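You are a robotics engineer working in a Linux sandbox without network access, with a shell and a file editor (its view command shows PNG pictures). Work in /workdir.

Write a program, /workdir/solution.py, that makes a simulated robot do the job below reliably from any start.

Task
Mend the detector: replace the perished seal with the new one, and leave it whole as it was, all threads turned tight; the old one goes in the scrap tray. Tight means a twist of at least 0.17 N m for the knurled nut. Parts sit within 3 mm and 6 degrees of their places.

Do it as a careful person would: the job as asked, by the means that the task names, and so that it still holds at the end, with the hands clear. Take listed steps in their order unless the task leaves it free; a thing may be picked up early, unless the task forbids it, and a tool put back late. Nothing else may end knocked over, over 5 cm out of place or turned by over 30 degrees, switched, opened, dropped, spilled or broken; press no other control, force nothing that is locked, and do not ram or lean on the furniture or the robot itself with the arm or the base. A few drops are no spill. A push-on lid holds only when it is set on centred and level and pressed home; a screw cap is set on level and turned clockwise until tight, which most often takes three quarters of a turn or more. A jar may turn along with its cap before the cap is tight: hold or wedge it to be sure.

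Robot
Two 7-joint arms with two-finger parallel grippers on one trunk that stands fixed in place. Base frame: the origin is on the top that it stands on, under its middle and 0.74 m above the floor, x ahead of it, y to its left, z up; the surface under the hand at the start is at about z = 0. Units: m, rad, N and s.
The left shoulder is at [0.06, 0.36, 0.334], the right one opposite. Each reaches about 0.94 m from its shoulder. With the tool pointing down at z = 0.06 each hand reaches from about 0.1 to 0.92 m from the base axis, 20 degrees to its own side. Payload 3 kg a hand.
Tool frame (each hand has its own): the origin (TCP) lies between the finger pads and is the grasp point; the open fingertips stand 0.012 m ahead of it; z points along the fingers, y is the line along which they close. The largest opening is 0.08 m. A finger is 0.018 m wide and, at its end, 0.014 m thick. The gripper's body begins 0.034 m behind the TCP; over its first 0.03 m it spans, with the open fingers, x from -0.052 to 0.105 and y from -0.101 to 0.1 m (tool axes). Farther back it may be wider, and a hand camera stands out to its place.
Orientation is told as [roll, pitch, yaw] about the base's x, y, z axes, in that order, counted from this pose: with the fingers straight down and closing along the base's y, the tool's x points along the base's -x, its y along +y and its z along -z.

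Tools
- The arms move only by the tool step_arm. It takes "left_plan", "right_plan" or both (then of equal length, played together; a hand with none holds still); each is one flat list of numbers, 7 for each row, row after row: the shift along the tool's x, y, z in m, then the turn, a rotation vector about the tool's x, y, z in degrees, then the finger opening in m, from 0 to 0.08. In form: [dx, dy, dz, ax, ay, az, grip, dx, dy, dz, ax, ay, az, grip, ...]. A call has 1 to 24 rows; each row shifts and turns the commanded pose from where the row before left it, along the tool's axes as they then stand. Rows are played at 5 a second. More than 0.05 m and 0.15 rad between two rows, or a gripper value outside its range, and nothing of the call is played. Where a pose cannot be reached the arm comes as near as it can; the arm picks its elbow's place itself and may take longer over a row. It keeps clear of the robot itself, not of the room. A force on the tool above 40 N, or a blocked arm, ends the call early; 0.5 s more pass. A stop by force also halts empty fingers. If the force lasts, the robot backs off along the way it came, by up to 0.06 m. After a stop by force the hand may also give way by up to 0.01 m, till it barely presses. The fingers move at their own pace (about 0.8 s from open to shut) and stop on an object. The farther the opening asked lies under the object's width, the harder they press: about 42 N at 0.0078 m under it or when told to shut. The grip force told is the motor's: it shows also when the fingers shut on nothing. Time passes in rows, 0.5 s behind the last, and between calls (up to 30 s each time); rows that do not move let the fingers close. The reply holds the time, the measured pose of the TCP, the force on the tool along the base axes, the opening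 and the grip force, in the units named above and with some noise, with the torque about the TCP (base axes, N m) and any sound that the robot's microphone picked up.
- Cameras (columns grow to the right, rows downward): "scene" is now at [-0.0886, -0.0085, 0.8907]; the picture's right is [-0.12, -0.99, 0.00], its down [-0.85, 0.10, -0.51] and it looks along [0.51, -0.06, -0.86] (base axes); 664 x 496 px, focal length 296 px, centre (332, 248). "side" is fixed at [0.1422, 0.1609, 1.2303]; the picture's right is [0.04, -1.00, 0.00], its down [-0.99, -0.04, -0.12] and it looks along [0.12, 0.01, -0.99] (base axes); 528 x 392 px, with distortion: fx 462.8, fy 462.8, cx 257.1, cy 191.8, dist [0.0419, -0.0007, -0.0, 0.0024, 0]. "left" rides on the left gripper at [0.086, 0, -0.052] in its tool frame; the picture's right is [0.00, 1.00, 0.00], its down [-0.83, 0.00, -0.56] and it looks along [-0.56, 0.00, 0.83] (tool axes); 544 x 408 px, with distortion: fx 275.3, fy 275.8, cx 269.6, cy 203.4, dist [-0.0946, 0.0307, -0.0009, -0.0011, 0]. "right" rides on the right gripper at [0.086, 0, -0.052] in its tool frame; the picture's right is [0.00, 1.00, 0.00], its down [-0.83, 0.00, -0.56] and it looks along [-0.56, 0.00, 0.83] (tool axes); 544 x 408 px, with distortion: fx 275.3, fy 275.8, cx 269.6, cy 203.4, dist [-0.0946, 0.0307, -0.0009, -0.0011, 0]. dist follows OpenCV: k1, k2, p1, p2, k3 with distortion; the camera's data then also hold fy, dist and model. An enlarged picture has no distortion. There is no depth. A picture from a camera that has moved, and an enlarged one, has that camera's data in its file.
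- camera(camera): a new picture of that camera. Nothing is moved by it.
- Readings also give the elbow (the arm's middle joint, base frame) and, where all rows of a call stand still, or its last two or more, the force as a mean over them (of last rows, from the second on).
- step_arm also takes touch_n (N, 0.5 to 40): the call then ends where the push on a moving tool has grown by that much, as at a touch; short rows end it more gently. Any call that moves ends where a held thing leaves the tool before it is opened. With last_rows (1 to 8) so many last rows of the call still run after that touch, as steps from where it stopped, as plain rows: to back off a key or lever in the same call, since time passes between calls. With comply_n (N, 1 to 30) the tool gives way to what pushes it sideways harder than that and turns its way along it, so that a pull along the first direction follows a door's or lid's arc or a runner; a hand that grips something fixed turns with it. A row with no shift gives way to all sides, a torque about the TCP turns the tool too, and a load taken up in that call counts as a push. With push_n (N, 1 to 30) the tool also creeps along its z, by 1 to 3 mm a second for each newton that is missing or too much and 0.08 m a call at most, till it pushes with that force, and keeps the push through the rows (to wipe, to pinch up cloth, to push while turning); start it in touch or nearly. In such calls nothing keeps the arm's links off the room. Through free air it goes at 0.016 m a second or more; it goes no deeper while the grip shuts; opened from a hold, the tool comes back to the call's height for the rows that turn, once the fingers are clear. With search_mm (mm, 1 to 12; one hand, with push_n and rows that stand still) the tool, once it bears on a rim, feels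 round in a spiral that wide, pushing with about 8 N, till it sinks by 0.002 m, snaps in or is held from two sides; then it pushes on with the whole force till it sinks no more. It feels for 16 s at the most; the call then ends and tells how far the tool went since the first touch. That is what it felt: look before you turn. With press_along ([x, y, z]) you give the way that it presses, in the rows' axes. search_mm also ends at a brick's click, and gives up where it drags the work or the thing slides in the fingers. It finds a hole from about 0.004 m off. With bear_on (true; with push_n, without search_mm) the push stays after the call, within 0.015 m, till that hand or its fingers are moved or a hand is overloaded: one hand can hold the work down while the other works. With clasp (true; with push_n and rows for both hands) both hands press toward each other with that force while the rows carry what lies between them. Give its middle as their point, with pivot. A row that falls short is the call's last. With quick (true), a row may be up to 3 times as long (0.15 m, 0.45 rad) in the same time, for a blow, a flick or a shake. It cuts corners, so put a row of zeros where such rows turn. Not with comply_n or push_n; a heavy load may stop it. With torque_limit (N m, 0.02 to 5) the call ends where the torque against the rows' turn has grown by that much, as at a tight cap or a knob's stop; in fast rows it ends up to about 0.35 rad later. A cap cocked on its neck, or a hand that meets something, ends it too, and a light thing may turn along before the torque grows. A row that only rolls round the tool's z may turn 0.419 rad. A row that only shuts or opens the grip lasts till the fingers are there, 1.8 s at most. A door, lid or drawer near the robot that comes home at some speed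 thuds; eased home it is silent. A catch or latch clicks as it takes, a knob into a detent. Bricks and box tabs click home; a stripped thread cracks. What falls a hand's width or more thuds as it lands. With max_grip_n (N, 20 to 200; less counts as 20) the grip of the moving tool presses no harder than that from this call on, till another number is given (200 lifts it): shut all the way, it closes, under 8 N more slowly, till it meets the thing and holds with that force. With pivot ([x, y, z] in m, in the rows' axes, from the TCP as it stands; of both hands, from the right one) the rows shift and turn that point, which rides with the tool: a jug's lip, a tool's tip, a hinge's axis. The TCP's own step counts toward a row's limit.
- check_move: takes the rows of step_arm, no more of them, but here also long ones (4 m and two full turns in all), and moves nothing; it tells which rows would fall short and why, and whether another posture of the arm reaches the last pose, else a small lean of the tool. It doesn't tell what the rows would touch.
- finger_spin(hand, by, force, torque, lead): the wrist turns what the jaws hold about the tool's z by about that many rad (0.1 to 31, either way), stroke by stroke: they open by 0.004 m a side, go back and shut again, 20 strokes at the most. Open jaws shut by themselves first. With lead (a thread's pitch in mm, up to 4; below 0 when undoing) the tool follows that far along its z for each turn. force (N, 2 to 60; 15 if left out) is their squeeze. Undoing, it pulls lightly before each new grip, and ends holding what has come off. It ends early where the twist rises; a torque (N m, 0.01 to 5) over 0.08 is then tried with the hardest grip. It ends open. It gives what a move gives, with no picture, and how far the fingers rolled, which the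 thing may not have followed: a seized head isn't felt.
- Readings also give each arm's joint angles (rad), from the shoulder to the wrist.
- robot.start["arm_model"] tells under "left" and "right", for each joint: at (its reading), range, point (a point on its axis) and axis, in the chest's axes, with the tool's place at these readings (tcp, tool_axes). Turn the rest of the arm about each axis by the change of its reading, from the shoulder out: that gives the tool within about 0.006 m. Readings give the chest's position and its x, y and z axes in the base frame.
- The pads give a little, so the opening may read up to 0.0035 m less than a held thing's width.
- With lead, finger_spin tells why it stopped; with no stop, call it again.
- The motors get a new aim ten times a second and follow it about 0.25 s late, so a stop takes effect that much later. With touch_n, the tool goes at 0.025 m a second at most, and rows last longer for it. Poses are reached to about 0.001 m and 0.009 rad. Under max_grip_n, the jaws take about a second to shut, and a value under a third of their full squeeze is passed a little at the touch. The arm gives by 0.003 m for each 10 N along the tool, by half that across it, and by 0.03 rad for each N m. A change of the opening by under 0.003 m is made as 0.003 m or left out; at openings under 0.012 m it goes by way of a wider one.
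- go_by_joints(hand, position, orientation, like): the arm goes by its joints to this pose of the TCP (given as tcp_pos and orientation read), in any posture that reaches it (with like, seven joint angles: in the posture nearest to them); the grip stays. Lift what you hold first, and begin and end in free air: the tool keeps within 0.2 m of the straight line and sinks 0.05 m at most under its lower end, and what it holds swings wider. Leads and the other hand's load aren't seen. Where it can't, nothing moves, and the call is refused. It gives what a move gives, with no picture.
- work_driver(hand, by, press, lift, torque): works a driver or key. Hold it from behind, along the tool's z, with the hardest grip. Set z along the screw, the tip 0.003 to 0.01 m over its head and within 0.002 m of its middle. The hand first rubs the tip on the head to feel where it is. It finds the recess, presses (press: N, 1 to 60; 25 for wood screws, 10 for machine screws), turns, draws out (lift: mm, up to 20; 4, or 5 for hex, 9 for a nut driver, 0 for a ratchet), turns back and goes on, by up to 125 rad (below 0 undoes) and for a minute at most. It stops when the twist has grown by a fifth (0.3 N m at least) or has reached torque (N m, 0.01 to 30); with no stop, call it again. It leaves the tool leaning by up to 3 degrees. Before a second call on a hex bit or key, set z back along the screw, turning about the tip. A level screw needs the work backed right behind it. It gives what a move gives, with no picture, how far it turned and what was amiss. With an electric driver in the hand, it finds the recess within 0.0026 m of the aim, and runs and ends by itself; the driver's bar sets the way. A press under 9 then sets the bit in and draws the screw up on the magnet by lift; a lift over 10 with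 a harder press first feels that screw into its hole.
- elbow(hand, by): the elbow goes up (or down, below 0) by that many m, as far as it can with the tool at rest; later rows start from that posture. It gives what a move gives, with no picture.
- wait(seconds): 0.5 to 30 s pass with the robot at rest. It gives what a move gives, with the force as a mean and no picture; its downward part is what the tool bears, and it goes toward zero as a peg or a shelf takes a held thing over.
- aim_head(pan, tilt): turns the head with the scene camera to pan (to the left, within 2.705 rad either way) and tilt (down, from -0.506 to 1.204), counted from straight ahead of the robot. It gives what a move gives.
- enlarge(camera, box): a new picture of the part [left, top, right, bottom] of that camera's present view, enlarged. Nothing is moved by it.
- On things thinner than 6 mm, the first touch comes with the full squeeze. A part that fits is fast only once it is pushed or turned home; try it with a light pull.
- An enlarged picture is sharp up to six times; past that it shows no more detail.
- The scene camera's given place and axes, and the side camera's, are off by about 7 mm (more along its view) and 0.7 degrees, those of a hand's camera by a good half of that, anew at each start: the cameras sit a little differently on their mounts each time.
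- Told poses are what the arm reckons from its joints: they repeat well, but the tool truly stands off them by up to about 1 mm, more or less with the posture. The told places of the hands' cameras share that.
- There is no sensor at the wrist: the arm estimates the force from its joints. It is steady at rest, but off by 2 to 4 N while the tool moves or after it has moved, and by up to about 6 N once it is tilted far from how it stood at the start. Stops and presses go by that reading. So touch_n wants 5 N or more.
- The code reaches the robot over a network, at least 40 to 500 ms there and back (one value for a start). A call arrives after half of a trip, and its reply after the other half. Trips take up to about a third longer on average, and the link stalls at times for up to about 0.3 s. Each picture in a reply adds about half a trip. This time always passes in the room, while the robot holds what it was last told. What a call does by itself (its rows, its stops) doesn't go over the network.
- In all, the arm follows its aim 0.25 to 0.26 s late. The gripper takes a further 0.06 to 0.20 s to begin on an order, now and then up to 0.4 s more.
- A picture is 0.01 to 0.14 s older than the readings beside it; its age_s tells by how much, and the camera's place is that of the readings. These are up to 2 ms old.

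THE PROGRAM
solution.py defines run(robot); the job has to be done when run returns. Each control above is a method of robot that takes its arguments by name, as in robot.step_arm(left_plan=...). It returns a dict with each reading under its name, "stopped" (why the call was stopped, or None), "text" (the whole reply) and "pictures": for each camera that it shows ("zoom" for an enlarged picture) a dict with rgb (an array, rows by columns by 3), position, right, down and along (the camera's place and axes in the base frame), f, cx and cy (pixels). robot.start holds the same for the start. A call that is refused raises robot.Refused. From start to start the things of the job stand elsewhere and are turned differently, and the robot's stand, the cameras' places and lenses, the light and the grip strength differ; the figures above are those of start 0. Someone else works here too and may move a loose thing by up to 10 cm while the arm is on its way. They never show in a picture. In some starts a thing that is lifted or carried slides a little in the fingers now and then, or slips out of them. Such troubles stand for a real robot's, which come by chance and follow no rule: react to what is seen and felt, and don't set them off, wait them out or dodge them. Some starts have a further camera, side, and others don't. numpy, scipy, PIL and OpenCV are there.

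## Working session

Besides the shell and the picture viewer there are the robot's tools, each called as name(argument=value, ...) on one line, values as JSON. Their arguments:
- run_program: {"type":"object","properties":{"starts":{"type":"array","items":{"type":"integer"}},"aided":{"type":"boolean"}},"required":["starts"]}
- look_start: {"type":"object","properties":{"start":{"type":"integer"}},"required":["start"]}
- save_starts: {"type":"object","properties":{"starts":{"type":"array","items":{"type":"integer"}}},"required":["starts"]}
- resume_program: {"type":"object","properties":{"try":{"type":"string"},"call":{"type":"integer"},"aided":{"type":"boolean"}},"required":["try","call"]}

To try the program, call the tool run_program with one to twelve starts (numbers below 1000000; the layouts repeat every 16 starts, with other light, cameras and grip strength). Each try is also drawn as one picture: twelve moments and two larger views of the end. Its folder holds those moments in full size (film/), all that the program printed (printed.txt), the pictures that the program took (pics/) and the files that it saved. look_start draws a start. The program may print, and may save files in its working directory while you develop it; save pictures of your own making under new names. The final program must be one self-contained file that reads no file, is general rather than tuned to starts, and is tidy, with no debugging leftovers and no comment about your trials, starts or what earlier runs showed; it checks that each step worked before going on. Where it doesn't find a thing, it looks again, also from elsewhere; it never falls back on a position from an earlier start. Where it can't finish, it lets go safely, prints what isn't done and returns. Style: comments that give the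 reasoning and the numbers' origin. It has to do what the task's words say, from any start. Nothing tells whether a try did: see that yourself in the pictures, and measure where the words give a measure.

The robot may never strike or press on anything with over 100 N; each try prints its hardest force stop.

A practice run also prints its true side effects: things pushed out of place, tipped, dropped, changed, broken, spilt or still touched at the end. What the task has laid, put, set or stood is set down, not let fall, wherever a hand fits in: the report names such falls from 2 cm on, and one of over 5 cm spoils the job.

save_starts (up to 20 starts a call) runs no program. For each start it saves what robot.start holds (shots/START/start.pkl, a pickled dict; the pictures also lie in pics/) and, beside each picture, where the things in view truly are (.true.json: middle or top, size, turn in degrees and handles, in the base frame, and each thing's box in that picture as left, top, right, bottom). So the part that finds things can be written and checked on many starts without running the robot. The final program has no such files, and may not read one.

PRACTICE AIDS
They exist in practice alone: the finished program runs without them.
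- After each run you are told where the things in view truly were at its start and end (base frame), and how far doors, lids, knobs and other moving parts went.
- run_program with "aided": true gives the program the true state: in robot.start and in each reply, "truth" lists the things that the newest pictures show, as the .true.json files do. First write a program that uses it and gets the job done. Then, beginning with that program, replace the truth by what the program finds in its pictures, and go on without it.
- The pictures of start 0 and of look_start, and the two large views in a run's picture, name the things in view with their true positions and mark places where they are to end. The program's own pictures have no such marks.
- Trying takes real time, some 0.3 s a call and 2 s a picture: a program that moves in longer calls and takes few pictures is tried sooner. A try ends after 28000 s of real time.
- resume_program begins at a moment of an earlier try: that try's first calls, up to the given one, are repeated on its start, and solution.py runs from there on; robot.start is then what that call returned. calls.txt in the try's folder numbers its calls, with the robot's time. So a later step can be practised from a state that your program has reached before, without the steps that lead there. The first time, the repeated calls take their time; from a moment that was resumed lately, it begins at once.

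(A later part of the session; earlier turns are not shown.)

```bash
cd /workdir; cat src/d_job.py
```

```text
# --------------------------------------------------------------------------- the job

HIGH = 0.31             # from here the hand's camera sees the work and all round it
ABOVE = 0.215           # the TCP where the fingertips clear the whole detector by 0.018
HOVER = 0.045           # the TCP over a thing's top for a close look, as in the calibration
STROKE = 110.0          # the most a finger can sweep round a nut without meeting the boss
PITCH = 0.001           # of the thread
THREAD = 0.006          # how far a nut runs; above that it rests loose on the stud's plain tip
NUT_FREE = 0.033        # jaws 4 mm off the nut a side, so that they never drag it back
TIGHT = 0.19            # N m: the 0.17 that is asked, and the spread of the robot's estimate
ON_FLOAT = 0.049        # the jaws read 0.040 on the bare spigot, 0.051 on a seal round it or the float
SIDEWAYS = 74.0         # the hand's pitch at the perished seal: any steeper, the palm meets the float
ASLANT = (-20.0, 25.0, 42.0)    # pitches at a thing that is too near another for the upright hand
LEANING = 45.0          # its pitch when it lays that seal down: any flatter, the palm meets the tray
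OVER_RIM = 0.065        # the TCP where that seal passes 0.015 over the tray's rim
TIPPING = (-22.0, 48.0)  # the pitches at which the camera's bar and the palm just clear the table
TOPPLING = 80.0         # 102 degrees on from the first of those; the gasket topples from 96 on


def grasp_pose(kind, place, yaw, pitch=0.0):
    """The hand round a thing at this place. A leaning finger's corner is 0.015 under the TCP."""
    return Pose(place + max(kind.hold_z, 0.0165 if abs(pitch) > 5 else 0) * UP, yaw, pitch)


def scrap_pose(place, yaw):
    """The leaning hand as it lays the perished seal here. That hangs aslant, ahead of the
    TCP and down to 0.028 under it."""
    return Pose(place + 0.008 * heading(yaw) + 0.028 * UP, yaw, LEANING)


@dataclass
class Hold:
    """A part in the fingers, and how it was when they shut on it."""
    thing: Thing
    pose: Pose
    width: float


class Job:
    def __init__(self, robot):
        self.robot, self.hand, self.top = robot, Hand(robot), Top()
        self.mounts = {"right": np.zeros(6), "scene": np.zeros(6)}
        self.shifts = {"right": np.zeros(3), "scene": np.zeros(3)}
        self.tables = {}
        self.scene = None
        self.hold = None
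        self.retries = 0        # of the present step
        self.kept_free = np.zeros((0, 3))
        self.detector = Thing("detector", DETECTOR)
        self.nuts = [Thing("knurled nut", NUT), Thing("knurled nut", NUT)]
        self.head, self.tube = Thing("vent head", HEAD), Thing("sight tube", TUBE)
        self.gasket = Thing("top gasket", GASKET)       # a thing of its own only while off the tube
        self.old_seal, self.new_seal = Thing("perished seal", OLD_SEAL), Thing("new seal", NEW_SEAL)
        self.tray = Thing("scrap tray", TRAY)
        self.things = []        # those whose places are known

    def others(self, *left_out):
        return [t for t in self.things if t not in left_out and not (self.hold and t is self.hold.thing)]

    # ------------------------------------------------------------------ looking

    def look(self, camera="right", at=None, half=0.0):
        """A picture: the whole view, or enlarged on a ball of this radius round a place."""
        lens = self.robot.start["pictures"][camera]
        rows, columns = lens["rgb"].shape[:2]
        box, pose = [0, 0, columns, rows], self.hand.pose
        if at is not None:
            if camera == "right":       # the camera's place on the hand, from the description
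                offset = (at - pose.place) @ pose.axes - [0.086, 0, -0.052]
                local = np.array([[0, 1, 0], [-0.83, 0, -0.56], [-0.56, 0, 0.83]]) @ offset
            else:
                local = self.scene.axes @ (at - self.scene.place)
            middle = np.array([lens["cx"], lens["cy"]]) + lens["f"] * local[:2] / local[2]
            size = np.array([columns, rows]) * np.clip(2 * half * lens["f"] / local[2] / rows, 0.2, 1)
            corner = np.clip(middle - size / 2, 0, [columns, rows] - size)
            box = [int(v) for v in (*corner, *(corner + size))]
        view = View(self.robot.enlarge(camera=camera, box=box)["pictures"]["zoom"], self.tables.get(camera))
        view.set_mount(self.mounts[camera], self.shifts[camera])
        if camera == "right":
            for piece in finger_points(self.hand.width, 1) + finger_points(self.hand.width, -1):
                view.hide(piece @ pose.axes.T + pose.place)
        if view.table is None:
            view.learn_table()
            self.tables[camera] = view.table
        return view

    def look_over_table(self, pan=0.0, tilt=1.1):
        self.robot.aim_head(pan=pan, tilt=tilt)
        self.scene = self.look("scene")
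        return self.look("scene", Top.CENTRE, 0.42)

    def candidates(self, view, thing, near, reach):
        """Where this picture may show the thing, leaving out the lines of sight that meet another."""
        # The base plate makes half a tray, but so does a tray that a held seal hides.
        least = 0.8 if thing.kind is TRAY and self.hold is None else 0.4
        others = self.others(thing, self.old_seal if thing is self.tray else self.tray)

        def in_the_clear(seen):
            top = seen.place + seen.kind.face_z * UP
            sight = np.linspace(top, view.place, 200)
            return all(thing_gap(sight, other).min() > 0 for other in others)

        kinds = (TUBE, BARE_TUBE) if thing is self.tube else [thing.kind]
        found = (self.spot_nuts(view, near, reach) if thing in self.nuts
                 else [c for kind in kinds for c in view.spot(kind, near, reach)])
        found = [c for c in found if c.score > least and in_the_clear(c)]
        # The perished seal and the clear tube have little colour, so their edges must show as well.
        return [c for c in found if c.kind not in (OLD_SEAL, BARE_TUBE) or view.refine(c).score > 0.5]

    def spot_nuts(self, view, near, reach):
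        """A nut that has fallen may also lie on the base plate, or on the head beside a stud."""
        detector, found = self.detector, view.spot(NUT, near, reach)
        for nut in found:
            if block_gap(nut.place, detector.place, detector.yaw, 0.089, 0.059, 0, 0) == 0:
                sight = view.place - nut.place - NUT.height * UP
                nut.place = at_height(nut.place + sight * BASE_PLATE / sight[2], BASE_PLATE)
        if not self.head.on_detector:
            return found
        return found + [nut for nut in view.spot(NUT, detector.place, 0.06, NUT.seat)
                        if apart(nut.place, near) < reach
                        and min(apart(nut.place, stud.home) for stud in self.nuts) > 0.01]

    def notice_moves(self):
        """Follow the loose things that someone has moved; True if there were any. A thing
        counts as moved if its place shows bare table and its like stands near by."""
        view, moved = self.look(), False
        for thing in self.others(self.detector):
            if thing.place[2] > 0:
                continue
            found = self.candidates(view, thing, thing.place, 0.13)
            nearest = min(found, key=lambda c: apart(c.place, thing.place), default=None)
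            if nearest is None or apart(nearest.place, thing.place) < 0.015:
                continue
            face = thing.face_points()
            face = face[thing_gap(face, nearest) > 0.004]
            note("moved?", thing.name, thing.place, nearest.place, nearest.score, len(face) and view.share("table", face))
            if len(face) and view.share("table", face) > 0.7:
                self.put_at(thing, nearest)
                moved = True
        return moved

    def put_at(self, thing, seen):
        if thing is self.tray and self.old_seal.place[2] == TRAY_FLOOR:
            self.old_seal.place = self.old_seal.place + seen.place - thing.place
        # The head looks the same both ways round: take it to have turned the least.
        thing.yaw = nearest_angle(seen.yaw, thing.yaw, 180) if thing is self.head else seen.yaw
        thing.place, thing.kind = seen.place, seen.kind

    def close_look(self, thing):
        """From over where the thing should be, measure where it is; False if not there."""
        for _ in range(3):
            top, pose = thing.place + thing.kind.height * UP, self.hand.pose
            if self.room(top[None], thing, self.tray) <= 0.005:
                return False            # something else stands there
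            if apart(pose.place, top) > 0.004 or abs(pose.pitch) > 5:
                pose = self.come_over(lambda: self.best_grasp(thing))
                top = thing.place + thing.kind.height * UP
            # Leaning back, the camera hangs lower and would see the top too flat; a held part hides it.
            self.hand.go(pose.at(top[2] + HOVER * (2 if pose.pitch < -5 or self.hold else 1)), step=0.03)
            view = self.look(at=top, half=thing.kind.radius + 0.035)
            found = [view.refine_loose(seen) for seen in self.candidates(view, thing, thing.place, 0.05)]
            note("close", thing.name, thing.place, [(f.place, f.yaw, f.score, "BARE" if f.kind is BARE_TUBE else "OVER" if f.kind in (NUT_OVER, GASKET_OVER) else "SIDE" if f.kind is NUT_ON_SIDE else "") for f in sorted(found, key=lambda f: -f.score)[:3]])
            best = max(found, key=lambda f: f.score, default=None)
            if best is None or best.score < 0.35:
                return False
            off = apart(best.place, thing.place)
            self.put_at(thing, best)
            if off < 0.008:
                return True
        return False

    def search(self, thing, check):
        """Look for a thing from above its last place, then from all over the table, and
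        run the check on each likely place until one holds; False if none does."""
        last = thing.place.copy()
        stations = [last] + [np.array([x, y, 0]) for x, y in
                             ((0.3, 0.1), (0.3, -0.15), (0.45, -0.1), (0.45, 0.1), (0.25, 0.3))]
        tried = []
        for station in filter(self.top.inland, stations):
            for side in (-90, 90):
                pose = Pose(at_height(station, HIGH), easy_yaw(station) + side)
                if not self.hand.can_reach([self.hand.pose.at(HIGH), pose]):
                    continue
                self.travel(pose)
                found = self.candidates(self.look(), thing, station, 0.4)
                found += self.candidates(self.look_over_table(), thing, Top.CENTRE, 0.5)
                note("search", thing.name, [(f.place, f.score) for f in found])
                for guess in sorted(found, key=lambda c: apart(c.place, last) - c.score)[:3]:
                    if any(apart(guess.place, place) < 0.015 for place in tried):
                        continue
                    tried.append(guess.place)
                    self.put_at(thing, guess)
                    confirmed = False
                    try:
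                        with contextlib.suppress(OutOfReach):
                            confirmed = check(thing)
                    finally:
                        if not confirmed:
                            thing.place = last
                    if confirmed:
                        return True
        return False

    def wary_look(self, thing):
        """A close look at a guessed place. The leaflet's pictures pass for things, and it
        overhangs bare table: so look from straight above first, and feel the way down."""
        pose = self.best_grasp(thing)
        with contextlib.suppress(OutOfReach):   # by the other shoulder the arm ends a little short
            self.travel(pose.at(HIGH))
        return (bool(self.candidates(self.look(), thing, thing.place, 0.03))
                and not self.hand.feel(pose.at(thing.place[2] + thing.kind.height + 2 * HOVER), touch=10)
                and self.close_look(thing))

    def find(self, thing):
        """Measure where a loose thing is. One that has fallen may be anywhere, even on its
        seat: if it shows there, or nowhere else, the next try feels for it there."""
        with contextlib.suppress(OutOfReach):
            if self.close_look(thing):
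                return
        if self.sits(thing, 0.5, 0.012) or not self.search(thing, self.wary_look):
            thing.place = thing.home
            raise Trouble(f"the {thing.name} is not to be found on the table")

    def off_home(self, thing, least=0.3):
        """How far from its place in the detector a part seems to stand, and whether it shows
        well there. The view is slanted, so a part that stands too high seems to stand aside."""
        view = self.look(at=thing.home + thing.kind.face_z * UP, half=thing.kind.radius + 0.02)
        seen = view.refine(Thing(thing.name, thing.kind, thing.home, self.detector.yaw))
        share = view.share(thing.kind.colour, seen.face_points())
        note("sits", thing.name, (seen.place - thing.home) * 1000, seen.yaw - self.detector.yaw, seen.score, share)
        return seen.place - thing.home, seen.score > least and share > 0.3

    def sits(self, thing, least=0.3, within=0.003):
        """Whether a look from above shows the part at its place in the detector."""
        pose = self.hand.pose
        self.travel(pose.at(ABOVE) if apart(pose.place, thing.home) < 0.004
                    else Pose(at_height(thing.home, ABOVE), self.detector.yaw))
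        offset, shows = self.off_home(thing, least)
        return shows and np.linalg.norm(offset) < within

    def survey(self):
        """Find the detector, calibrate the hand's camera on it and map the table."""
        self.things = []
        for pan, tilt in ((0.0, 1.1), (0.5, 1.0), (-0.5, 1.0), (0.0, 0.8)):
            view = self.look_over_table(pan, tilt)
            found = [c for c in view.spot(DETECTOR, Top.CENTRE, 0.5) if c.score > 0.5]
            if found:
                break
        else:
            raise Trouble("the detector is not to be found")
        rough = found[0]
        rough.yaw = nearest_angle(rough.yaw, easy_yaw(rough.place), 180)
        park_left_arm(self.robot, rough.place)
        scene = self.look_over_table(pan, tilt)
        seen_from_head = scene.refine(rough)

        over = Pose(at_height(rough.place, HIGH), rough.yaw - 90)
        self.hand.go(over.at(max(HIGH, self.hand.pose.place[2])))
        self.hand.go(over)
        wide = [self.look()]
        found = wide[0].spot(DETECTOR, rough.place, 0.05)
        if not found:
            raise Trouble("the hand's camera does not see the detector")
        rough.place = found[0].place
        nuts = rough.place + (NUT.seat + NUT.height) * UP
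        close = [self.look(at=nuts, half=0.05)]
        for z, side in ((0.218, -90), (0.218, -35), (0.218, 35), (0.218, 90), (HIGH, 90)):
            self.hand.go(Pose(at_height(rough.place, z), rough.yaw + side))
< truncated lines 270-792 >
....let_go(seat)
                self.things.remove(gasket)
                tube.kind = TUBE
                return
        raise Trouble("the top gasket does not go into the sight tube")

    def fit(self, thing):
        """Put a part in its place and see that it sits there. One that sits badly goes back
        to the table for a fresh grasp."""
        if thing.on_detector and not self.hold and thing.kind is not BARE_TUBE and self.sits(thing):
            return
        self.grasp(thing, self.take_off(thing))
        if thing in self.nuts:
            self.screw_on(thing)
        else:
            # The descent is felt from just over the studs: the palm's for the tube, the plate's for the head.
            if not self.put_on(self.seat_pose(thing), 0.06 if thing is self.tube else 0.033):
                raise Trouble(f"the {thing.name} does not go home")
            self.let_go(thing.home)
        if not self.sits(thing):
            raise Trouble(f"the {thing.name} does not sit at its place")

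    def clear_way(self, points):
        """Stand elsewhere what is loose on the table and near these points of the hand."""
        self.kept_free = np.concatenate([self.kept_free, points])
        for thing in self.others(self.detector, self.tray):
            if not thing.on_detector and thing_gap(points, thing).min() < 0.01:
                note("in the way", thing.name)
                self.grasp(thing, self.take_off(thing))
                self.take_off(thing)

    def come_down_over_float(self, pose):
        """Go down with the upright hand, past the studs' tops and on to this pose."""
        hand = self.hand
        self.travel(pose.at(ABOVE))
        hand.settle(pose.at(0.195))
        blocked = hand.feel(pose.at(0.135))
        if self.hold:
            self.check_hold()
        if blocked or hand.feel(pose.at(max(0.085, pose.place[2])), step=0.003):
            raise Trouble("the hand met something on the way down to the seal's seat")
        hand.go(pose, step=0.002)

    def stud_side(self, pose):
        """Whether the studs' line is turned anticlockwise (1) or clockwise (-1) from the hand."""
        return np.sign(nearest_angle(self.detector.yaw, pose.yaw, 180) - pose.yaw)

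    def pluck_old_seal(self):
        """A seal that has fallen back may hang aslant on the float's dome. The upright hand
        gets it there if it closes along the seal's level width; the dome passes between."""
        hand, side = self.hand, self.stud_side(self.sideways_grasp())
        for turn in (-39, 39):          # first the same way as the hand that lost it
            pose = Pose(at_height(self.detector.place, 0.092), self.detector.yaw + turn * side)
            hand.opening = OLD_SEAL.opening
            self.come_down_over_float(pose)
            hand.jaws(0.044)            # any further, a seal that gives way would pinch the float
            if hand.width > ON_FLOAT:
                hand.shut_on(OLD_SEAL)
            note("pluck", hand.width)
            hand.go(pose.at(0.135), step=0.002)
            hand.shut_on(OLD_SEAL)
            hand.go(pose.at(ABOVE), step=0.01)
            if hand.grips:
                self.hold = Hold(self.old_seal, pose, hand.width)
                return

    def shut_on_old_seal(self, pose):
        """Come down to this pose and shut; False, with the jaws open again, if it is not there."""
        hand = self.hand
        # Stopped 0.0045 short, the fingers' lower edges still overlap the seal by 0.003.
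        if hand.feel(pose, step=0.002) > 0.0045:
            raise Trouble("the hand met something on the way down to the perished seal")
        hand.shut_on(OLD_SEAL)
        if hand.width > ON_FLOAT:
            return True
        hand.jaws(OLD_SEAL.opening)
        return False

    def tip_old_seal(self, grasp):
        """On its seat the seal is to be had only by the pads' lower corners. It may drop out
        of those when it leaves the float, for it goes oval at once and sinks by some mm. So
        draw it back and lean it on the spigot's rim, which is 0.017 high. True if it was moved."""
        hand = self.hand
        for count in range(3):
            # Seen from here, a leaning seal seems 0.007 off its place.
            if np.linalg.norm(self.off_home(self.old_seal)[0]) > 0.004 or not self.shut_on_old_seal(grasp):
                return count > 0
            up = grasp.at(hand.pose.place[2] + 0.021)
            if hand.feel(up, step=0.004, touch=15):
                raise Trouble("the perished seal does not come up")
            back = up.moved(0.005 * heading(up.yaw))
            hand.go(back)
            hand.go(back.raised(-0.003))
            hand.jaws(OLD_SEAL.opening)
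        return True

    def draw_old_seal(self, grasp):
        """With the fingers round the near stud, get hold of the seal and take it off the float."""
        hand = self.hand
        if self.tip_old_seal(grasp):
            pose = grasp.moved(0.0015 * heading(grasp.yaw))
        else:
            # It has fallen back and may lean any way. Further round, the palm lets the tips get
            # 0.004 deeper, but there a finger's shank would press the stud as the seal goes oval.
            yaw = grasp.yaw - 9 * self.stud_side(grasp)
            pose = Pose(at_height(self.detector.place + 0.008 * heading(yaw), grasp.place[2]), yaw, SIDEWAYS)
            hand.go(pose.at(0.075), step=0.002)
        felt = False
        for rise in (0.002, 0.008, 0.012):
            if self.shut_on_old_seal(pose.raised(rise)):
                felt, self.hold = True, Hold(self.old_seal, hand.pose, hand.width)
                if not hand.feel(pose.at(0.075), step=0.004, touch=15):
                    break
                # A pad that passes under the seal's high side clamps the fixed spigot.
                self.let_go(self.old_seal.home)
        if not felt:
            self.old_seal.place = at_height(self.old_seal.place, 0)
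            raise Trouble("the perished seal is no longer on its seat")
        if not self.hold or hand.feel(grasp.at(0.09), step=0.004, touch=15) or hand.width < ON_FLOAT:
            raise Slipped("the perished seal does not come up")
        hand.feel(grasp.at(0.13), step=0.002, touch=15)
        self.check_hold()

    def lift_old_seal(self):
        hand = self.hand
        if self.retries and not self.sits(self.old_seal, 0.5):
            self.pluck_old_seal()
            if self.hold:
                return
        self.come_over(lambda: self.upright(self.sideways_grasp()))
        grasp = self.sideways_grasp()
        self.clear_way(hand_points(grasp, OLD_SEAL.opening))
        hand.opening = OLD_SEAL.opening
        self.travel(self.upright(grasp))
        note("sideways", grasp.place, grasp.yaw)
        hand.go(grasp.at(0.225))
        hand.settle(grasp.at(0.195))
        if hand.feel(grasp.at(0.075)):
            raise Trouble("the hand met something on the way down between the studs")
        self.draw_old_seal(grasp)
        hand.go(grasp.at(0.225), step=0.01)

    def see_tray(self, tray):
        view = self.look()
        found = [view.refine(c) for c in self.candidates(view, tray, tray.place, 0.15)]
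        note("tray", tray.place, [(f.place, f.yaw, f.score) for f in found])
        if found:
            self.put_at(tray, found[0])
        return bool(found)

    def come_over_tray(self):
        """Bring the leaning hand to the tray, where a look from close by shows it."""
        for _ in range(3):
            pose, expected = self.come_over(self.beside_tray), self.tray.place
            self.hand.go(pose.at(0.14), step=0.03)
            if not self.see_tray(self.tray):
                self.search(self.tray, self.see_tray)
            elif apart(self.tray.place, expected) < 0.012:
                return pose
        raise Trouble("the scrap tray is not where it was seen")

    def old_seal_in_tray(self):
        """Whether the seal is to be seen with the tray's floor all round it."""
        view = self.look()
        found = [view.refine(c) for c in view.spot(OLD_SEAL, self.tray.place, 0.12, TRAY_FLOOR)]
        note("in tray", [(f.place, f.score, view.share("grey", circle(0.035, 0)[:, 0] + f.place)) for f in found])
        found = [f for f in found
                 if f.score > 0.4 and view.share("grey", circle(0.035, 0)[:, 0] + f.place) > 0.5]
        self.old_seal.place = found[0].place if found else at_height(self.old_seal.place, 0)
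        return bool(found)

    def scrap_old_seal(self):
        hand, seal = self.hand, self.old_seal
        if self.hold and self.hold.thing is not seal:
            self.take_off(self.hold.thing)
        if not self.hold and seal.on_detector:
            self.lift_old_seal()
        elif not self.hold:             # it has slipped on the way, maybe into the tray
            self.come_over_tray()
            if not self.old_seal_in_tray():
                self.grasp(seal, self.take_off(seal))
        if self.hold:
            self.check_hold()
            beside = self.come_over_tray()
            pose = scrap_pose(at_height(self.tray.place, TRAY_FLOOR),
                              nearest_angle(self.tray.yaw, beside.yaw, 90))
            hand.go(beside, step=0.02)
            hand.go(pose.at(OVER_RIM), step=0.02)
            self.check_hold()
            if hand.feel(pose, step=0.003) > 0.01:
                raise Trouble("the hand met something on the way down to the tray")
            self.let_go(at_height(self.tray.place, TRAY_FLOOR), 0.058)
            hand.go(pose.at(0.13), step=0.02)
            if not self.old_seal_in_tray():
                raise Trouble("the perished seal is not to be seen in the tray")
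        # The hand is righted over the detector: near its own shoulder the arm has no room for it.
        self.travel(Pose(at_height(self.detector.place, 0.24), easy_yaw(self.detector.place) - 45))

    def slip_on_new_seal(self):
        """The palm meets the float at 0.070, with the seal 0.003 past the spigot's rim. From
        there the spigot guides it the last 0.015."""
        hand, pose = self.hand, self.between_studs(0.0712)
        self.come_down_over_float(pose)
        if hand.pose.place[2] > pose.place[2] + 0.0005 and hand.width > ON_FLOAT:
            # With under 1 mm of play, its near or far side may rest on the rim: sway that off.
            with contextlib.suppress(Trouble):
                for sway in (-0.003, 0.003, 0):
                    hand.go(pose.moved(sway * heading(pose.yaw)), step=0.001, touch=10)
        self.let_go(self.new_seal.home, 0.06)
        hand.go(pose.at(ABOVE), step=0.02)

    def lift_new_seal(self):
        """A seal that leans by over 18 degrees is wedged on the spigot's rim, and has to be
        taken level again. The fingers miss its low side, so they may have to close the other way."""
        hand, first = self.hand, self.between_studs(0.0712)
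        for pose in (first, Pose(first.place, 2 * self.detector.yaw - first.yaw)):
            hand.opening = 0.06
            self.come_down_over_float(pose)
            hand.shut_on(NEW_SEAL)
            note("free", hand.width)
            if hand.width > ON_FLOAT:
                self.hold = Hold(self.new_seal, pose, hand.width)
                if hand.feel(pose.at(0.135), step=0.003, touch=15):
                    raise Slipped("the new seal does not come up")
                return
            hand.jaws(0.06)
            hand.go(pose.at(ABOVE), step=0.02)

    def fit_new_seal(self):
        """A seal that is round the spigot will do, even 0.005 high: the tube presses it home."""
        seal = self.new_seal
        for _ in range(4):
            if self.hold or not seal.on_detector:
                self.grasp(seal, self.take_off(seal))
                self.slip_on_new_seal()
            if self.sits(seal):
                return
            if not self.sits(seal, 0, 0.012):
                seal.place = at_height(seal.home, 0)
                raise Trouble("the new seal is not on the float")
            self.lift_new_seal()
        raise Trouble("the new seal does not lie on its seat")

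    def finish(self):
        if not self.sits(self.head):
            raise Trouble("the vent head does not sit at its place")
        self.hand.go(self.hand.pose.at(HIGH), step=0.03)

    def steps(self):
        first, second = self.nuts
        return [("finding the things", self.survey),
                ("feeling for the studs", self.feel_studs),
                ("first nut off", lambda: self.take_off(first)),
                ("second nut off", lambda: self.take_off(second)),
                ("vent head off", lambda: self.take_off(self.head)),
                ("sight tube off", lambda: self.take_off(self.tube)),
                ("perished seal into the scrap tray", self.scrap_old_seal),
                ("new seal on", self.fit_new_seal),
                ("sight tube on", lambda: self.fit(self.tube)),
                ("vent head on", lambda: self.fit(self.head)),
                ("second nut on", lambda: self.fit(second)),
                ("first nut on", lambda: self.fit(first)),
                ("first nut snug", lambda: self.run_down(first)),
                ("second nut snug", lambda: self.run_down(second)),
                ("second nut tight", lambda: self.tighten(second)),
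                ("first nut tight", lambda: self.tighten(first)),
                ("last look", self.finish)]

    def attempt(self, what, step):
        """Run a step, and again from where things then are if it goes wrong."""
        for self.retries in range(8):
            try:
                note("STEP", what)
                step()
                return True
            except (Trouble, self.robot.Refused, ValueError) as trouble:    # the last: a useless picture
                print(f"{what}: {trouble}")
                note("TROUBLE", trouble, self.look() and "")
                with contextlib.suppress(Trouble, self.robot.Refused):
                    self.recover(trouble)
        return False

    def give_up(self):
        """Set down what is held and keep the hand clear."""
        hand = self.hand
        with contextlib.suppress(Trouble, self.robot.Refused, ValueError):
            if self.hold:
                self.park()
        with contextlib.suppress(Trouble, self.robot.Refused):
            if self.hold:               # no free place was reached: onto whatever is under the hand
                hand.feel(hand.pose.at(self.hold.thing.kind.hold_z))
                self.let_go(at_height(hand.pose.place, 0))
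            hand.feel(hand.pose.at(HIGH), touch=15)


def run(robot):
    job = Job(robot)
    steps = job.steps()
    for index, (what, step) in enumerate(steps):
        if not job.attempt(what, step):
            job.give_up()
            print("Not done:", ", ".join(later for later, _ in steps[index:]))
            return
    print("Done: the new seal is in, the perished one in the scrap tray, and both nuts are tight.")
```

```bash
cd /workdir; sed -n 268,560p src/d_job.py
```

```text
        for z, side in ((0.218, -90), (0.218, -35), (0.218, 35), (0.218, 90), (HIGH, 90)):
            self.hand.go(Pose(at_height(rough.place, z), rough.yaw + side))
            close.append(self.look(at=nuts, half=0.055))
        wide.append(self.look())
        self.mounts["right"], centre, yaw, misfit = calibrate(close, rough)
        note("calib", self.mounts["right"] * 1000, centre, yaw, misfit)
        if misfit > 2:
            raise Trouble("the pictures of the detector do not agree")
        self.set_detector(centre, yaw)
        # The head camera is off by much the same shift all over the table.
        self.shifts["scene"] += centre - seen_from_head.place
        for view, camera in ((scene, "scene"), (wide[0], "right"), (wide[1], "right")):
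            view.set_mount(self.mounts[camera], self.shifts[camera])
            self.top.add(view)

        self.things = [self.detector, self.head, self.tube, self.old_seal, *self.nuts]
        self.top.measure(self.things)
        for thing in (self.new_seal, self.tray):
            found = [c for view in (scene, *wide) for c in self.candidates(view, thing, Top.CENTRE, 0.5)]
            if found:
                self.put_at(thing, max(found, key=lambda c: c.score))
            else:
                thing.place = centre.copy()
                if not self.search(thing, lambda _: True):
                    raise Trouble(f"the {thing.name} is not to be found")
            self.things.append(thing)
            note("found", thing.name, thing.place, thing.yaw)
        self.top.measure(self.things)

    def set_detector(self, centre, yaw):
        self.detector.place, self.detector.yaw, self.head.yaw = centre, yaw, yaw
        for part, along in ((self.nuts[0], -STUD), (self.nuts[1], STUD), (self.head, 0),
                            (self.tube, 0), (self.old_seal, 0)):
            part.place = part.home = centre + along * heading(yaw) + part.kind.seat * UP
        self.new_seal.home = self.old_seal.home

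    # ----------------------------------------------------------------- planning

    def room(self, points, *left_out):
        """The least distance from these points (last two axes) to anything on the table."""
        gaps = [thing_gap(points, t) for t in self.others(*left_out)] + [self.top.gap(points) + 0.005]
        return np.min(gaps, axis=0).min(axis=-1)

    def first_in_reach(self, poses, what, way=lambda pose: [pose.at(ABOVE)]):
        start = self.hand.pose
        for pose in poses[:40]:
            if self.hand.can_reach([start.at(max(ABOVE, start.place[2])), *way(pose), pose]):
                return pose
        raise OutOfReach(f"{what} is out of reach")

    def best_grasp(self, thing, tip=False):
        """The grasp with room enough round the hand and the least turning. The hand leans
        only to get at a thing in a tight place, or to tip a fallen one the right way up."""
        kind, easy = thing.kind, easy_yaw(thing.place)
        yaws = (easy + np.arange(-135, 136, 15) if kind.round or kind is HEAD_BY_BOSS
                else nearest_angle(thing.yaw, easy) + np.array([0, -180, 180]))
        left_out = (thing, self.tray) if thing in self.nuts else (thing,)   # a nut may lie in the tray
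        choices = []
        for yaw in yaws[abs(yaws - easy) < 140]:
            flipped = not kind.round and abs(nearest_angle(yaw, thing.yaw) - thing.yaw) > 90
            for pitch in ((0, *ASLANT) if not tip else TIPPING if kind is NUT_OVER else [TIPPING[int(flipped)]]):
                pose = grasp_pose(kind, thing.place, yaw, pitch)
                room = self.room(hand_points(pose, kind.opening), *left_out)
                if room > 0.001:
                    choices.append((min(room, 0.025) - 2e-5 * abs(yaw - self.hand.aim.yaw)
                                    - 0.03 * outward(pose)
                                    - 0.017 * (pitch != 0) - 0.018 * (flipped and kind is HEAD), pose))
        return self.first_in_reach([pose for _, pose in sorted(choices, key=lambda c: -c[0])],
                                   f"the {thing.name}")

    def between_studs(self, z):
        """The upright hand over the float. Its palm and camera bar pass the studs only at
        32 to 50 degrees off their line."""
        side = 39 if self.hand.aim.yaw > self.detector.yaw + 5 else -39
        return Pose(at_height(self.detector.place, z), self.detector.yaw + side)

    def laying_pose(self, place, yaw):
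        """The pose in which the held thing just stands on this place."""
        kind, pitch = self.hold.thing.kind, self.hold.pose.pitch
        if kind is OLD_SEAL:
            return scrap_pose(place, yaw)
        pitch = min((0, *ASLANT, *TIPPING), key=lambda planned: abs(planned - pitch))
        if pitch in TIPPING and kind is GASKET_OVER:
            return Pose(place + 0.05 * UP, yaw, TOPPLING)   # any lower, the palm meets the table
        if pitch in TIPPING:
            pitch = sum(TIPPING) - pitch    # tipped by 70 degrees, a nut falls the other 20
        return grasp_pose(kind, place, yaw, pitch)

    def parking_pose(self):
        """Where to stand the held thing: near the detector, out of the way of later steps."""
        kind = self.hold.thing.kind
        spots = grid(self.detector.place, 0.45, 0.025, 0).reshape(-1, 3)
        # A fallen part needs room all round for the leaning hand.
        spots = spots[self.room(spots[:, None]) > (0.1 if kind in FALLEN else kind.radius + 0.025)]
        free = np.array([block_gap(self.kept_free, spot, 0, 0, 0, kind.radius, kind.height).min()
                         for spot in spots])
        # Close to its shoulder or the trunk the arm is cramped; past the detector it leans over it.
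        from_shoulder = np.linalg.norm(spots - SHOULDER, axis=1)
        cost = (np.linalg.norm(spots - self.detector.place, axis=1) + 20 * np.maximum(0.03 - free, 0)
                + 0.3 * ~self.top.inland(spots)
                + 2 * np.maximum((0.42 if kind in FALLEN else 0.33) - from_shoulder, 0)
                + 3 * np.maximum(0.15 - spots[:, 0], 0)
                + 2 * np.maximum(from_shoulder - apart(self.detector.place, SHOULDER), 0))

        def tips(pose):
            """A fallen part may have to be tipped again from there, either way."""
            return [Pose(pose.place, pose.yaw, pitch) for pitch in TIPPING if kind in FALLEN]

        def awkward(pose):
            tight = max(0.03 - self.room(hand_points(pose, kind.opening)), 0)
            return 10 * tight + 0.5 * outward(pose)

        choices = []
        for i in np.argsort(cost)[:120 if kind in FALLEN else 80]:
            for side in (0, -30, 30, -60, 60, -90, 90):
                pose = self.laying_pose(spots[i], easy_yaw(spots[i]) + side)
                choices.append((cost[i] + sum(awkward(p) for p in [pose, *tips(pose)])
                                + 3e-4 * abs(pose.yaw - self.hand.aim.yaw), pose))
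        return self.first_in_reach([pose for _, pose in sorted(choices, key=lambda c: c[0])],
                                   "every free place", lambda pose: [pose.at(ABOVE), *tips(pose)])

    def sideways_grasp(self):
        """The nearly level grasp of the seal on its seat. The hand comes in 38 degrees off
        the studs' line, where the fingers pass on both sides of one stud, and stays 0.012
        short of the axis, since its palm meets that stud at 0.010."""
        poses = []
        for way in self.detector.yaw + np.array([38, -38, 142, -142]):
            place = at_height(self.detector.place - 0.012 * heading(way), 0.0552)
            poses += [Pose(place, nearest_angle(way - 180, easy_yaw(place)), SIDEWAYS)]

        def worth(pose):
            room = self.room(hand_points(pose, OLD_SEAL.opening), *self.others(self.tray))
            # The wrist likes the fingers to point 30 degrees left of the line from the shoulder,
            # or more; further right, its fifth joint comes to its end.
            return min(room, 0.012) - 5e-5 * ((pose.yaw + 195 - easy_yaw(pose.place)) % 360)

        return self.first_in_reach(sorted(poses, key=worth, reverse=True), "the perished seal",
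                                   lambda pose: [self.upright(pose), pose.at(0.225)])

    @staticmethod
    def upright(pose):
        """The pose over the studs from which the hand tilts to this one: tilting uses up
        some of the last joint's range."""
        yaw = pose.yaw + np.clip(easy_yaw(pose.place) - pose.yaw, -70, 70)
        return Pose(at_height(pose.place, 0.225), yaw)

    def tray_pose(self):
        """Where the hand lays the seal in the tray, along one of the tray's sides."""
        yaws = nearest_angle(self.tray.yaw, self.hand.aim.yaw, 90) + np.arange(-180, 181, 90)
        poses = [scrap_pose(at_height(self.tray.place, TRAY_FLOOR), yaw) for yaw in yaws]

        def worth(pose):
            return (min(self.room(hand_points(pose, 0.058), self.tray), 0.02)
                    - 3e-5 * abs(pose.yaw - self.hand.aim.yaw))

        return self.first_in_reach(sorted(poses, key=worth, reverse=True), "the scrap tray")

    def beside_tray(self):
        """Where the hand comes down to the tray. A held seal is carried in low from 0.13
        aside, if there is room: from high up, it would fall in and not be laid there."""
        over = self.tray_pose().at(OVER_RIM)

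        def room(pose):
            points = np.concatenate([hand_points(pose, 0.058), pose.place + circle(0.035, -0.028)[:, 0]])
            return min(self.room(points + share * (over.place - pose.place), self.tray)
                       for share in (0, 0.25, 0.5, 0.75))

        # From these sides the camera has the tray in view.
        poses = [over.moved(0.13 * heading(over.yaw + side)) for side in range(-90, 91, 30)]
        poses = sorted((pose for pose in poses if self.hold and room(pose) > 0.012),
                       key=lambda pose: apart(pose.place, self.detector.place))
        return self.first_in_reach(poses + [over], "the scrap tray")

    def keep_room(self):
        """Note where the hand will be for the seals, so that nothing is parked there."""
        tray = [scrap_pose(self.tray.place, self.tray.yaw + turn) for turn in (0, 90, 180, 270)]
        self.kept_free = np.concatenate(
            [hand_points(self.sideways_grasp(), 0.08), hand_points(self.best_grasp(self.new_seal), 0.08)]
            + [hand_points(pose, 0.06) for pose in tray])

    # ----------------------------------------------------------------- handling

    def clear_height(self, start, goal):
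        """The lowest height at which the way from one pose to the other clears everything."""
        def gaps(pose):
            points = hand_points(pose, self.hand.opening)
            if self.hold:
                kind = self.hold.thing.kind
                foot = circle(kind.radius, -kind.hold_z - 0.005, count=12)[:, 0] + pose.place
                points = np.concatenate([points, foot])
            return min(thing_gap(points, t).min() for t in self.others()), self.top.gap(points).min()

        lowest = max(start.place[2], goal.place[2])
        for z in np.arange(lowest, max(lowest, CEILING) + 0.001, 0.01):
            way = np.array([gaps(p) for p in [start.at(z)] + start.at(z).towards(goal.at(z), 0.015, 10)])
            # Things that are only guessed to be tall may stand as near as at the ends.
            if way[:, 0].min() > 0.014 and way[:, 1].min() >= min(0.015, way[0, 1], way[-1, 1]):
                break
        return z

    def travel(self, goal):
        """Go up, across and down to a pose."""
        start = self.hand.pose
        if apart(start.place, goal.place) > 0.01 or abs(start.angles - goal.angles).max() > 5:
            z = self.clear_height(start, goal)
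            if z > start.place[2] + 0.002:
                self.hand.go(start.at(z))
            if z > goal.place[2] + 0.002:
                self.hand.go(goal.at(z))
        self.hand.go(goal, step=0.03)

    def right_hand(self):
        """Stand the hand upright, as low as may be, if it leans so that the wrist is bent
        backwards. Rising like that, the wrist would swing round to the ends of its joints."""
        start = self.hand.pose
        if abs(start.pitch) > 5 and self.hand.now["right_joint angles"][5] < 0:
            upright = Pose(start.place, start.yaw)
            z = self.clear_height(start.at(max(start.place[2], 0.05)), upright)
            self.hand.go(start.at(z))
            self.hand.go(upright.at(z))

    def come_over(self, plan):
        """Go high over a planned pose and look round; plan anew if things have been moved."""
        for _ in range(3):
            pose = plan()
            self.travel(pose.at(ABOVE + 0.01))
            if not self.notice_moves():
                break
        return pose

    def holds(self, kind):
        least = kind.width - (0.012 if kind.soft else 0.003)
        return self.hand.grips and least < self.hand.width < kind.width + 0.003

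    def slide_in_hand(self):
        """How far the held part has slid down in the fingers, to about a millimetre."""
        kind, pose = self.hold.thing.kind, self.hand.pose
        view = self.look(at=pose.place, half=kind.radius + 0.015)
        view.open[:] = 1                # the fingers are beside the part, not in front of it
        offsets, score = view.fit(kind.edges, pose.place - (kind.hold_z + 0.003) * UP, pose.axes @ DOWNWARD,
                                  [0, 0, 0.008, 0, 0, 0])
        note("depth", self.hold.thing.name, 3 - offsets[2] * 1000, score)
        return 0.003 - offsets[2] if score > 0.25 else 0.0

    def take_hold(self, thing):
        if not self.holds(thing.kind):
            raise Trouble(f"the fingers did not get the {thing.name}")
        self.hold = Hold(thing, self.hand.pose, self.hand.width)

    def check_hold(self):
        """After a slip the jaws may shut on something else, such as the tube's gasket alone."""
        kind = self.hold.thing.kind
        if not self.holds(kind) or not kind.soft and abs(self.hand.width - self.hold.width) > 0.001:
            raise Slipped(f"the {self.hold.thing.name} has slipped")

    def grasp(self, thing, pose):
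        """From above: down round the thing, shut on it and lift it off what it stands on."""
        hand, kind = self.hand, thing.kind
        over = pose.at(thing.place[2] + kind.height + 0.02)
        hand.opening = kind.opening
        self.travel(over.at(np.clip(hand.pose.place[2], over.place[2], over.place[2] + 0.025)))
        hand.settle(over)
        # A part that has fallen back may hang high on the detector: then the palm meets it.
        if hand.feel(pose) > 0.003 and not thing.on_detector:
            raise Trouble(f"the fingers met something on the way down to the {thing.name}")
        hand.shut_on(kind)
        self.take_hold(thing)
        if hand.feel(pose.at(hand.pose.place[2] + 0.035), touch=15) > 0.003:
            raise Slipped(f"the {thing.name} does not come up")
        self.check_hold()
        self.right_hand()

    def let_go(self, place, opening=None):
        thing, self.hold = self.hold.thing, None
        self.hand.jaws(opening or thing.kind.opening)
        thing.place, thing.yaw = place, self.hand.pose.yaw

    def lower(self, pose):
        """Bring the held part straight down until it bears, slowly over the last 8 mm;
        gives how far that is above the pose."""
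        # With a seal, which gives, or with a leaning hand the fingertips would bear first.
        end = pose.raised(0 if self.hold.thing.kind.soft or pose.pitch else -0.005)
        if not self.hand.feel(pose.raised(0.008)):
            self.hand.go(end, step=0.0012, touch=6)
            if self.hand.pose.place[2] > pose.place[2] + 0.002:
                self.hand.feel(end, step=0.0012)
        note("above", self.hold.thing.name, self.hand.pose.place[2] - pose.place[2])
        return self.hand.pose.place[2] - pose.place[2]

    def park(self):
        """Stand the held part on a free place."""
        thing, pose = self.hold.thing, self.come_over(self.parking_pose)
        note("park", thing.name, pose.place, pose.yaw)
```

```bash
cd /workdir; sed -n 560,800p src/d_job.py
```

```text
        note("park", thing.name, pose.place, pose.yaw)
        self.hand.go(pose.raised(0.04), step=0.03)
        self.check_hold()
        if self.lower(pose) > 0.016:
            raise Trouble(f"the {thing.name} met something on its way to the table")
        self.let_go(at_height(pose.place, 0))
        if thing is self.head:
            thing.kind = HEAD
        self.hand.go(pose.at(thing.kind.height + HOVER), step=0.02)
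        self.right_hand()

    def put_on(self, pose, feel_from):
        """Carry the held part over its pose on the detector and lower it until it bears there."""
        hand, thing = self.hand, self.hold.thing
        self.travel(pose.at(max(ABOVE, STUD_TOP + thing.kind.hold_z + 0.02)))
        self.check_hold()
        pose = pose.raised(self.slide_in_hand())
        hand.settle(pose.raised(feel_from))
        if self.lower(pose) > 0.003:
            hand.feel_in()
        self.check_hold()
        note("seated", thing.name, hand.pose.place - pose.place)
        return hand.pose.place[2] < pose.place[2] + 0.004

    def recover(self, trouble):
        """After a trouble: put back what has slipped, rise and take an easy posture."""
        hand = self.hand
        if self.hold and (isinstance(trouble, Slipped) or not self.holds(self.hold.thing.kind)):
            thing, taken, here = self.hold.thing, self.hold.pose, hand.pose
            in_place = apart(here.place, taken.place) < 0.005
            if in_place and hand.grips and here.pitch < SIDEWAYS - 5:
                with contextlib.suppress(Slipped):
                    hand.feel(taken, step=0.002)
            # It has fallen straight down: onto its seat if over that, else to the table.
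            under = thing.home if apart(here.place, thing.home) < 0.016 else at_height(here.place, 0)
            if in_place or not hand.grips:
                self.let_go(thing.place if in_place else under)
            elif thing is self.tube:    # the fingers are left with its gasket
                thing.place = under
                self.note_gasket_off()
                self.hold = Hold(self.gasket, here, hand.width)
        if self.hold is None and hand.grips:
            hand.jaws(min(hand.width + 0.015, 0.08))
        with contextlib.suppress(OutOfReach):   # as high as the arm gets
            self.right_hand()
            if hand.pose.place[2] < ABOVE and hand.feel(hand.pose.at(ABOVE), touch=15):
                raise Trouble("the hand is caught")
            hand.go(hand.pose.at(CEILING))
        hand.unwind()

    # --------------------------------------------------------------------- nuts

    def round_nut(self, nut, z):
        """Bring the open jaws down round a nut on its stud, square to the head's boss."""
        hand, pose = self.hand, Pose(at_height(nut.home, z), self.detector.yaw)
        hand.opening = NUT.opening
        self.travel(pose.at(ABOVE))
        hand.settle(pose.at(0.195))
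        if hand.feel(pose) > 0.002:
            raise Trouble("the fingers met something on the way down to a nut")
        hand.opening = NUT_FREE
        return pose

    def aside(self, pose, angle):
        return Pose(pose.place, self.detector.yaw + angle)

    def leave_nut(self, pose):
        """Turn square again before rising: aslant, the palm may reach under the other shoulder."""
        self.hand.go(pose)
        self.hand.go(pose.at(ABOVE), step=0.02)

    def feel_studs(self):
        """The camera is off by 1 to 2 mm, too much for turning a nut. Jaws that shut on a
        fixed nut draw the hand to its middle: twice, crosswise, that gives its place to 0.2 mm."""
        studs = []
        for nut in self.nuts[::-1]:
            pose, across, distances = self.round_nut(nut, NUT.seat + NUT.hold_z + 0.001), [], []
            for angle in (45, -45):
                self.hand.go(self.aside(pose, angle))
                self.hand.shut_on(NUT)
                if not self.holds(NUT):
                    raise Trouble("a nut is not where it was seen")
                across.append(self.hand.pose.axes[:2, 1])
                distances.append(across[-1] @ self.hand.pose.place[:2])
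                self.hand.jaws(NUT_FREE)
            studs.insert(0, at_height(np.linalg.solve(across, distances), 0))
            self.leave_nut(pose)
        centre, line = (studs[0] + studs[1]) / 2, studs[1] - studs[0]
        note("felt", centre * 1000, np.linalg.norm(line) * 1000, np.degrees(np.arctan2(line[1], line[0])))
        if abs(np.linalg.norm(line) - 2 * STUD) > 0.002 or apart(centre, self.detector.place) > 0.005:
            raise Trouble("the studs do not feel to be where they were seen")
        self.shifts["right"] += centre - self.detector.place
        self.set_detector(centre, nearest_angle(np.degrees(np.arctan2(line[1], line[0])), self.detector.yaw))
        self.keep_room()

    def spin_nut(self, way, strokes, lead=PITCH, shut=NUT.shut):
        """Strokes of grip, turn, open and turn back (way 1 undoes), following the thread."""
        self.hand.twist(strokes * [(shut, way * STROKE, way * lead * STROKE / 360),
                                   (NUT_FREE, -way * STROKE, 0)])

    def unscrew(self, nut):
        """Run a nut off its thread and lift it; a light pull tells whether it is free."""
        hand = self.hand
        pose = self.round_nut(nut, nut.place[2] + NUT.hold_z)
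        hand.go(self.aside(pose, -STROKE / 2))
        hand.shut_on(NUT)
        if not self.holds(NUT):
            raise Trouble("a nut is no longer on its stud")
        loose = nut.home + THREAD * UP
        if nut.place[2] < loose[2]:
            self.spin_nut(1, 1, shut=0.0)       # the hardest grip breaks it loose
            self.spin_nut(1, round(THREAD / PITCH * 360 / STROKE) - 1)
        nut.place = loose
        for _ in range(8):
            hand.go(Pose(loose + NUT.hold_z * UP, self.detector.yaw - STROKE / 2))
            self.spin_nut(1, 1, lead=0)
            hand.twist([(NUT.shut, STROKE, 0)])
            self.take_hold(nut)
            if not hand.feel(self.hold.pose.raised(0.012), step=0.002, touch=8):
                hand.go(hand.pose.at(ABOVE), step=0.005, touch=15)
                return self.check_hold()
            note("still on")
            hand.go(self.hold.pose, step=0.002, touch=7)
            self.let_go(loose, NUT_FREE)
        raise Trouble("a nut does not come off")

    def screw_on(self, nut):
        """Set the held nut on its stud and run it down to a turn short of the head, which
        would tilt if one nut were tight before the other is on."""
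        hand, loose = self.hand, nut.home + THREAD * UP
        if not self.put_on(grasp_pose(NUT, loose, self.detector.yaw + STROKE / 2), 0.016):
            # A nut that cannot be lifted again has caught the thread, wherever the hand is.
            if not hand.feel(hand.pose.raised(0.012), step=0.002, touch=8):
                raise Trouble("a nut does not go onto its stud")
        hand.twist([(NUT.shut, -STROKE, 0)])
        self.let_go(nut.home, NUT_FREE)
        hand.go(Pose(loose + NUT.hold_z * UP, self.detector.yaw + STROKE / 2))
        self.spin_nut(-1, 17)

    def run_down(self, nut):
        """Turn a nut the rest of the way onto the head, where the twist rises from nothing.
        Slowly, since pads that skid fast over the knurl jolt the hand."""
        pose = self.round_nut(nut, NUT.seat + NUT.hold_z)
        for _ in range(12):
            self.hand.go(self.aside(pose, STROKE / 2))
            self.hand.twist([(NUT.shut, -STROKE, 0)], pace=5)
            twist = self.hand.let_twist_go(NUT_FREE)
            note("snug", twist)
            if twist > 0.06:
                break
        self.leave_nut(pose)

    def tighten(self, nut):
        """Turn a nut with the hardest grip until the pads skid, then measure the twist that
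        it holds. That rises and falls with each rib of the knurl, so try at several angles."""
        hand = self.hand
        self.fit(nut)
        for _ in range(4):
            pose = self.round_nut(nut, NUT.seat + NUT.hold_z)
            hand.go(self.aside(pose, 50))
            hand.twist([(0.0, -100, 0), (NUT_FREE, 100, 0)], pace=6)
            for _ in range(8):
                hand.twist([(0.0, -12, 0)], pace=4)
                twist = hand.let_twist_go(NUT_FREE)
                note("twist", twist)
                if twist >= TIGHT:
                    break
            self.leave_nut(pose)
            if twist >= TIGHT and self.sits(nut):
                return
            self.run_down(nut)
        raise Trouble("a nut does not get tight")

    # -------------------------------------------------------------------- steps

    def seat_pose(self, thing):
        """The hand round the head or the tube in the whole detector."""
        if thing is self.tube:
            return self.between_studs(TUBE.seat + TUBE.hold_z)
        return grasp_pose(HEAD, thing.home, self.detector.yaw)

    def take_off(self, thing):
        """Take a part off the detector and see that it stands upright on the table."""
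        if thing is self.head and not self.hold:
            thing.kind = HEAD_BY_BOSS if self.retries and not thing.on_detector else HEAD
        if thing.on_detector and not self.hold:
            try:
                if thing in self.nuts:
                    self.unscrew(thing)
                else:
                    self.grasp(thing, self.seat_pose(thing))
            except Trouble:
                if not self.hold:       # its place is in doubt: look for it before the next try
                    thing.place = at_height(thing.place, 0)
                raise
        for _ in range(6):
            if self.hold:
                self.park()
            self.find(thing)
            if thing.kind is BARE_TUBE:
                self.cap_tube()
                continue
            pose = self.best_grasp(thing)
            if thing.kind in FALLEN:
                with contextlib.suppress(OutOfReach):   # then it is first moved as it lies
                    pose = self.best_grasp(thing, tip=True)
            elif pose.pitch == 0 and thing.place[2] == 0 and thing.kind is not HEAD_BY_BOSS:
                return pose
            self.grasp(thing, pose)
        raise Trouble(f"the {thing.name} cannot be stood upright in a free place")

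    def note_gasket_off(self):
        """From now on the gasket is a loose thing, to be looked for round the tube."""
        self.tube.kind = BARE_TUBE
        if self.gasket not in self.things:
            self.gasket.place = self.gasket.home = at_height(self.tube.place, 0)
            self.things.append(self.gasket)

    def cap_tube(self):
        """Put the gasket back on the tube where that stands. The plug has 0.001 of play; if it
        meets the rim, try again a little aside, since rubbing it there would drag the tube."""
        hand, gasket, tube = self.hand, self.gasket, self.tube
        self.note_gasket_off()
        self.grasp(gasket, self.take_off(gasket))
        if not self.close_look(tube):
            raise Trouble("the sight tube is no longer where it stood")
        seat = at_height(tube.place, TUBE.height - GASKET.height)
        for aside in [0] + [0.0016 * heading(way) for way in range(0, 360, 60)]:
            pose = grasp_pose(GASKET, seat + aside, hand.aim.yaw)
            hand.settle(pose.raised(0.012))
            self.check_hold()
            if self.lower(pose) < 0.003:
                self.let_go(seat)
                self.things.remove(gasket)
                tube.kind = TUBE
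                return
        raise Trouble("the top gasket does not go into the sight tube")

    def fit(self, thing):
        """Put a part in its place and see that it sits there. One that sits badly goes back
        to the table for a fresh grasp."""
```

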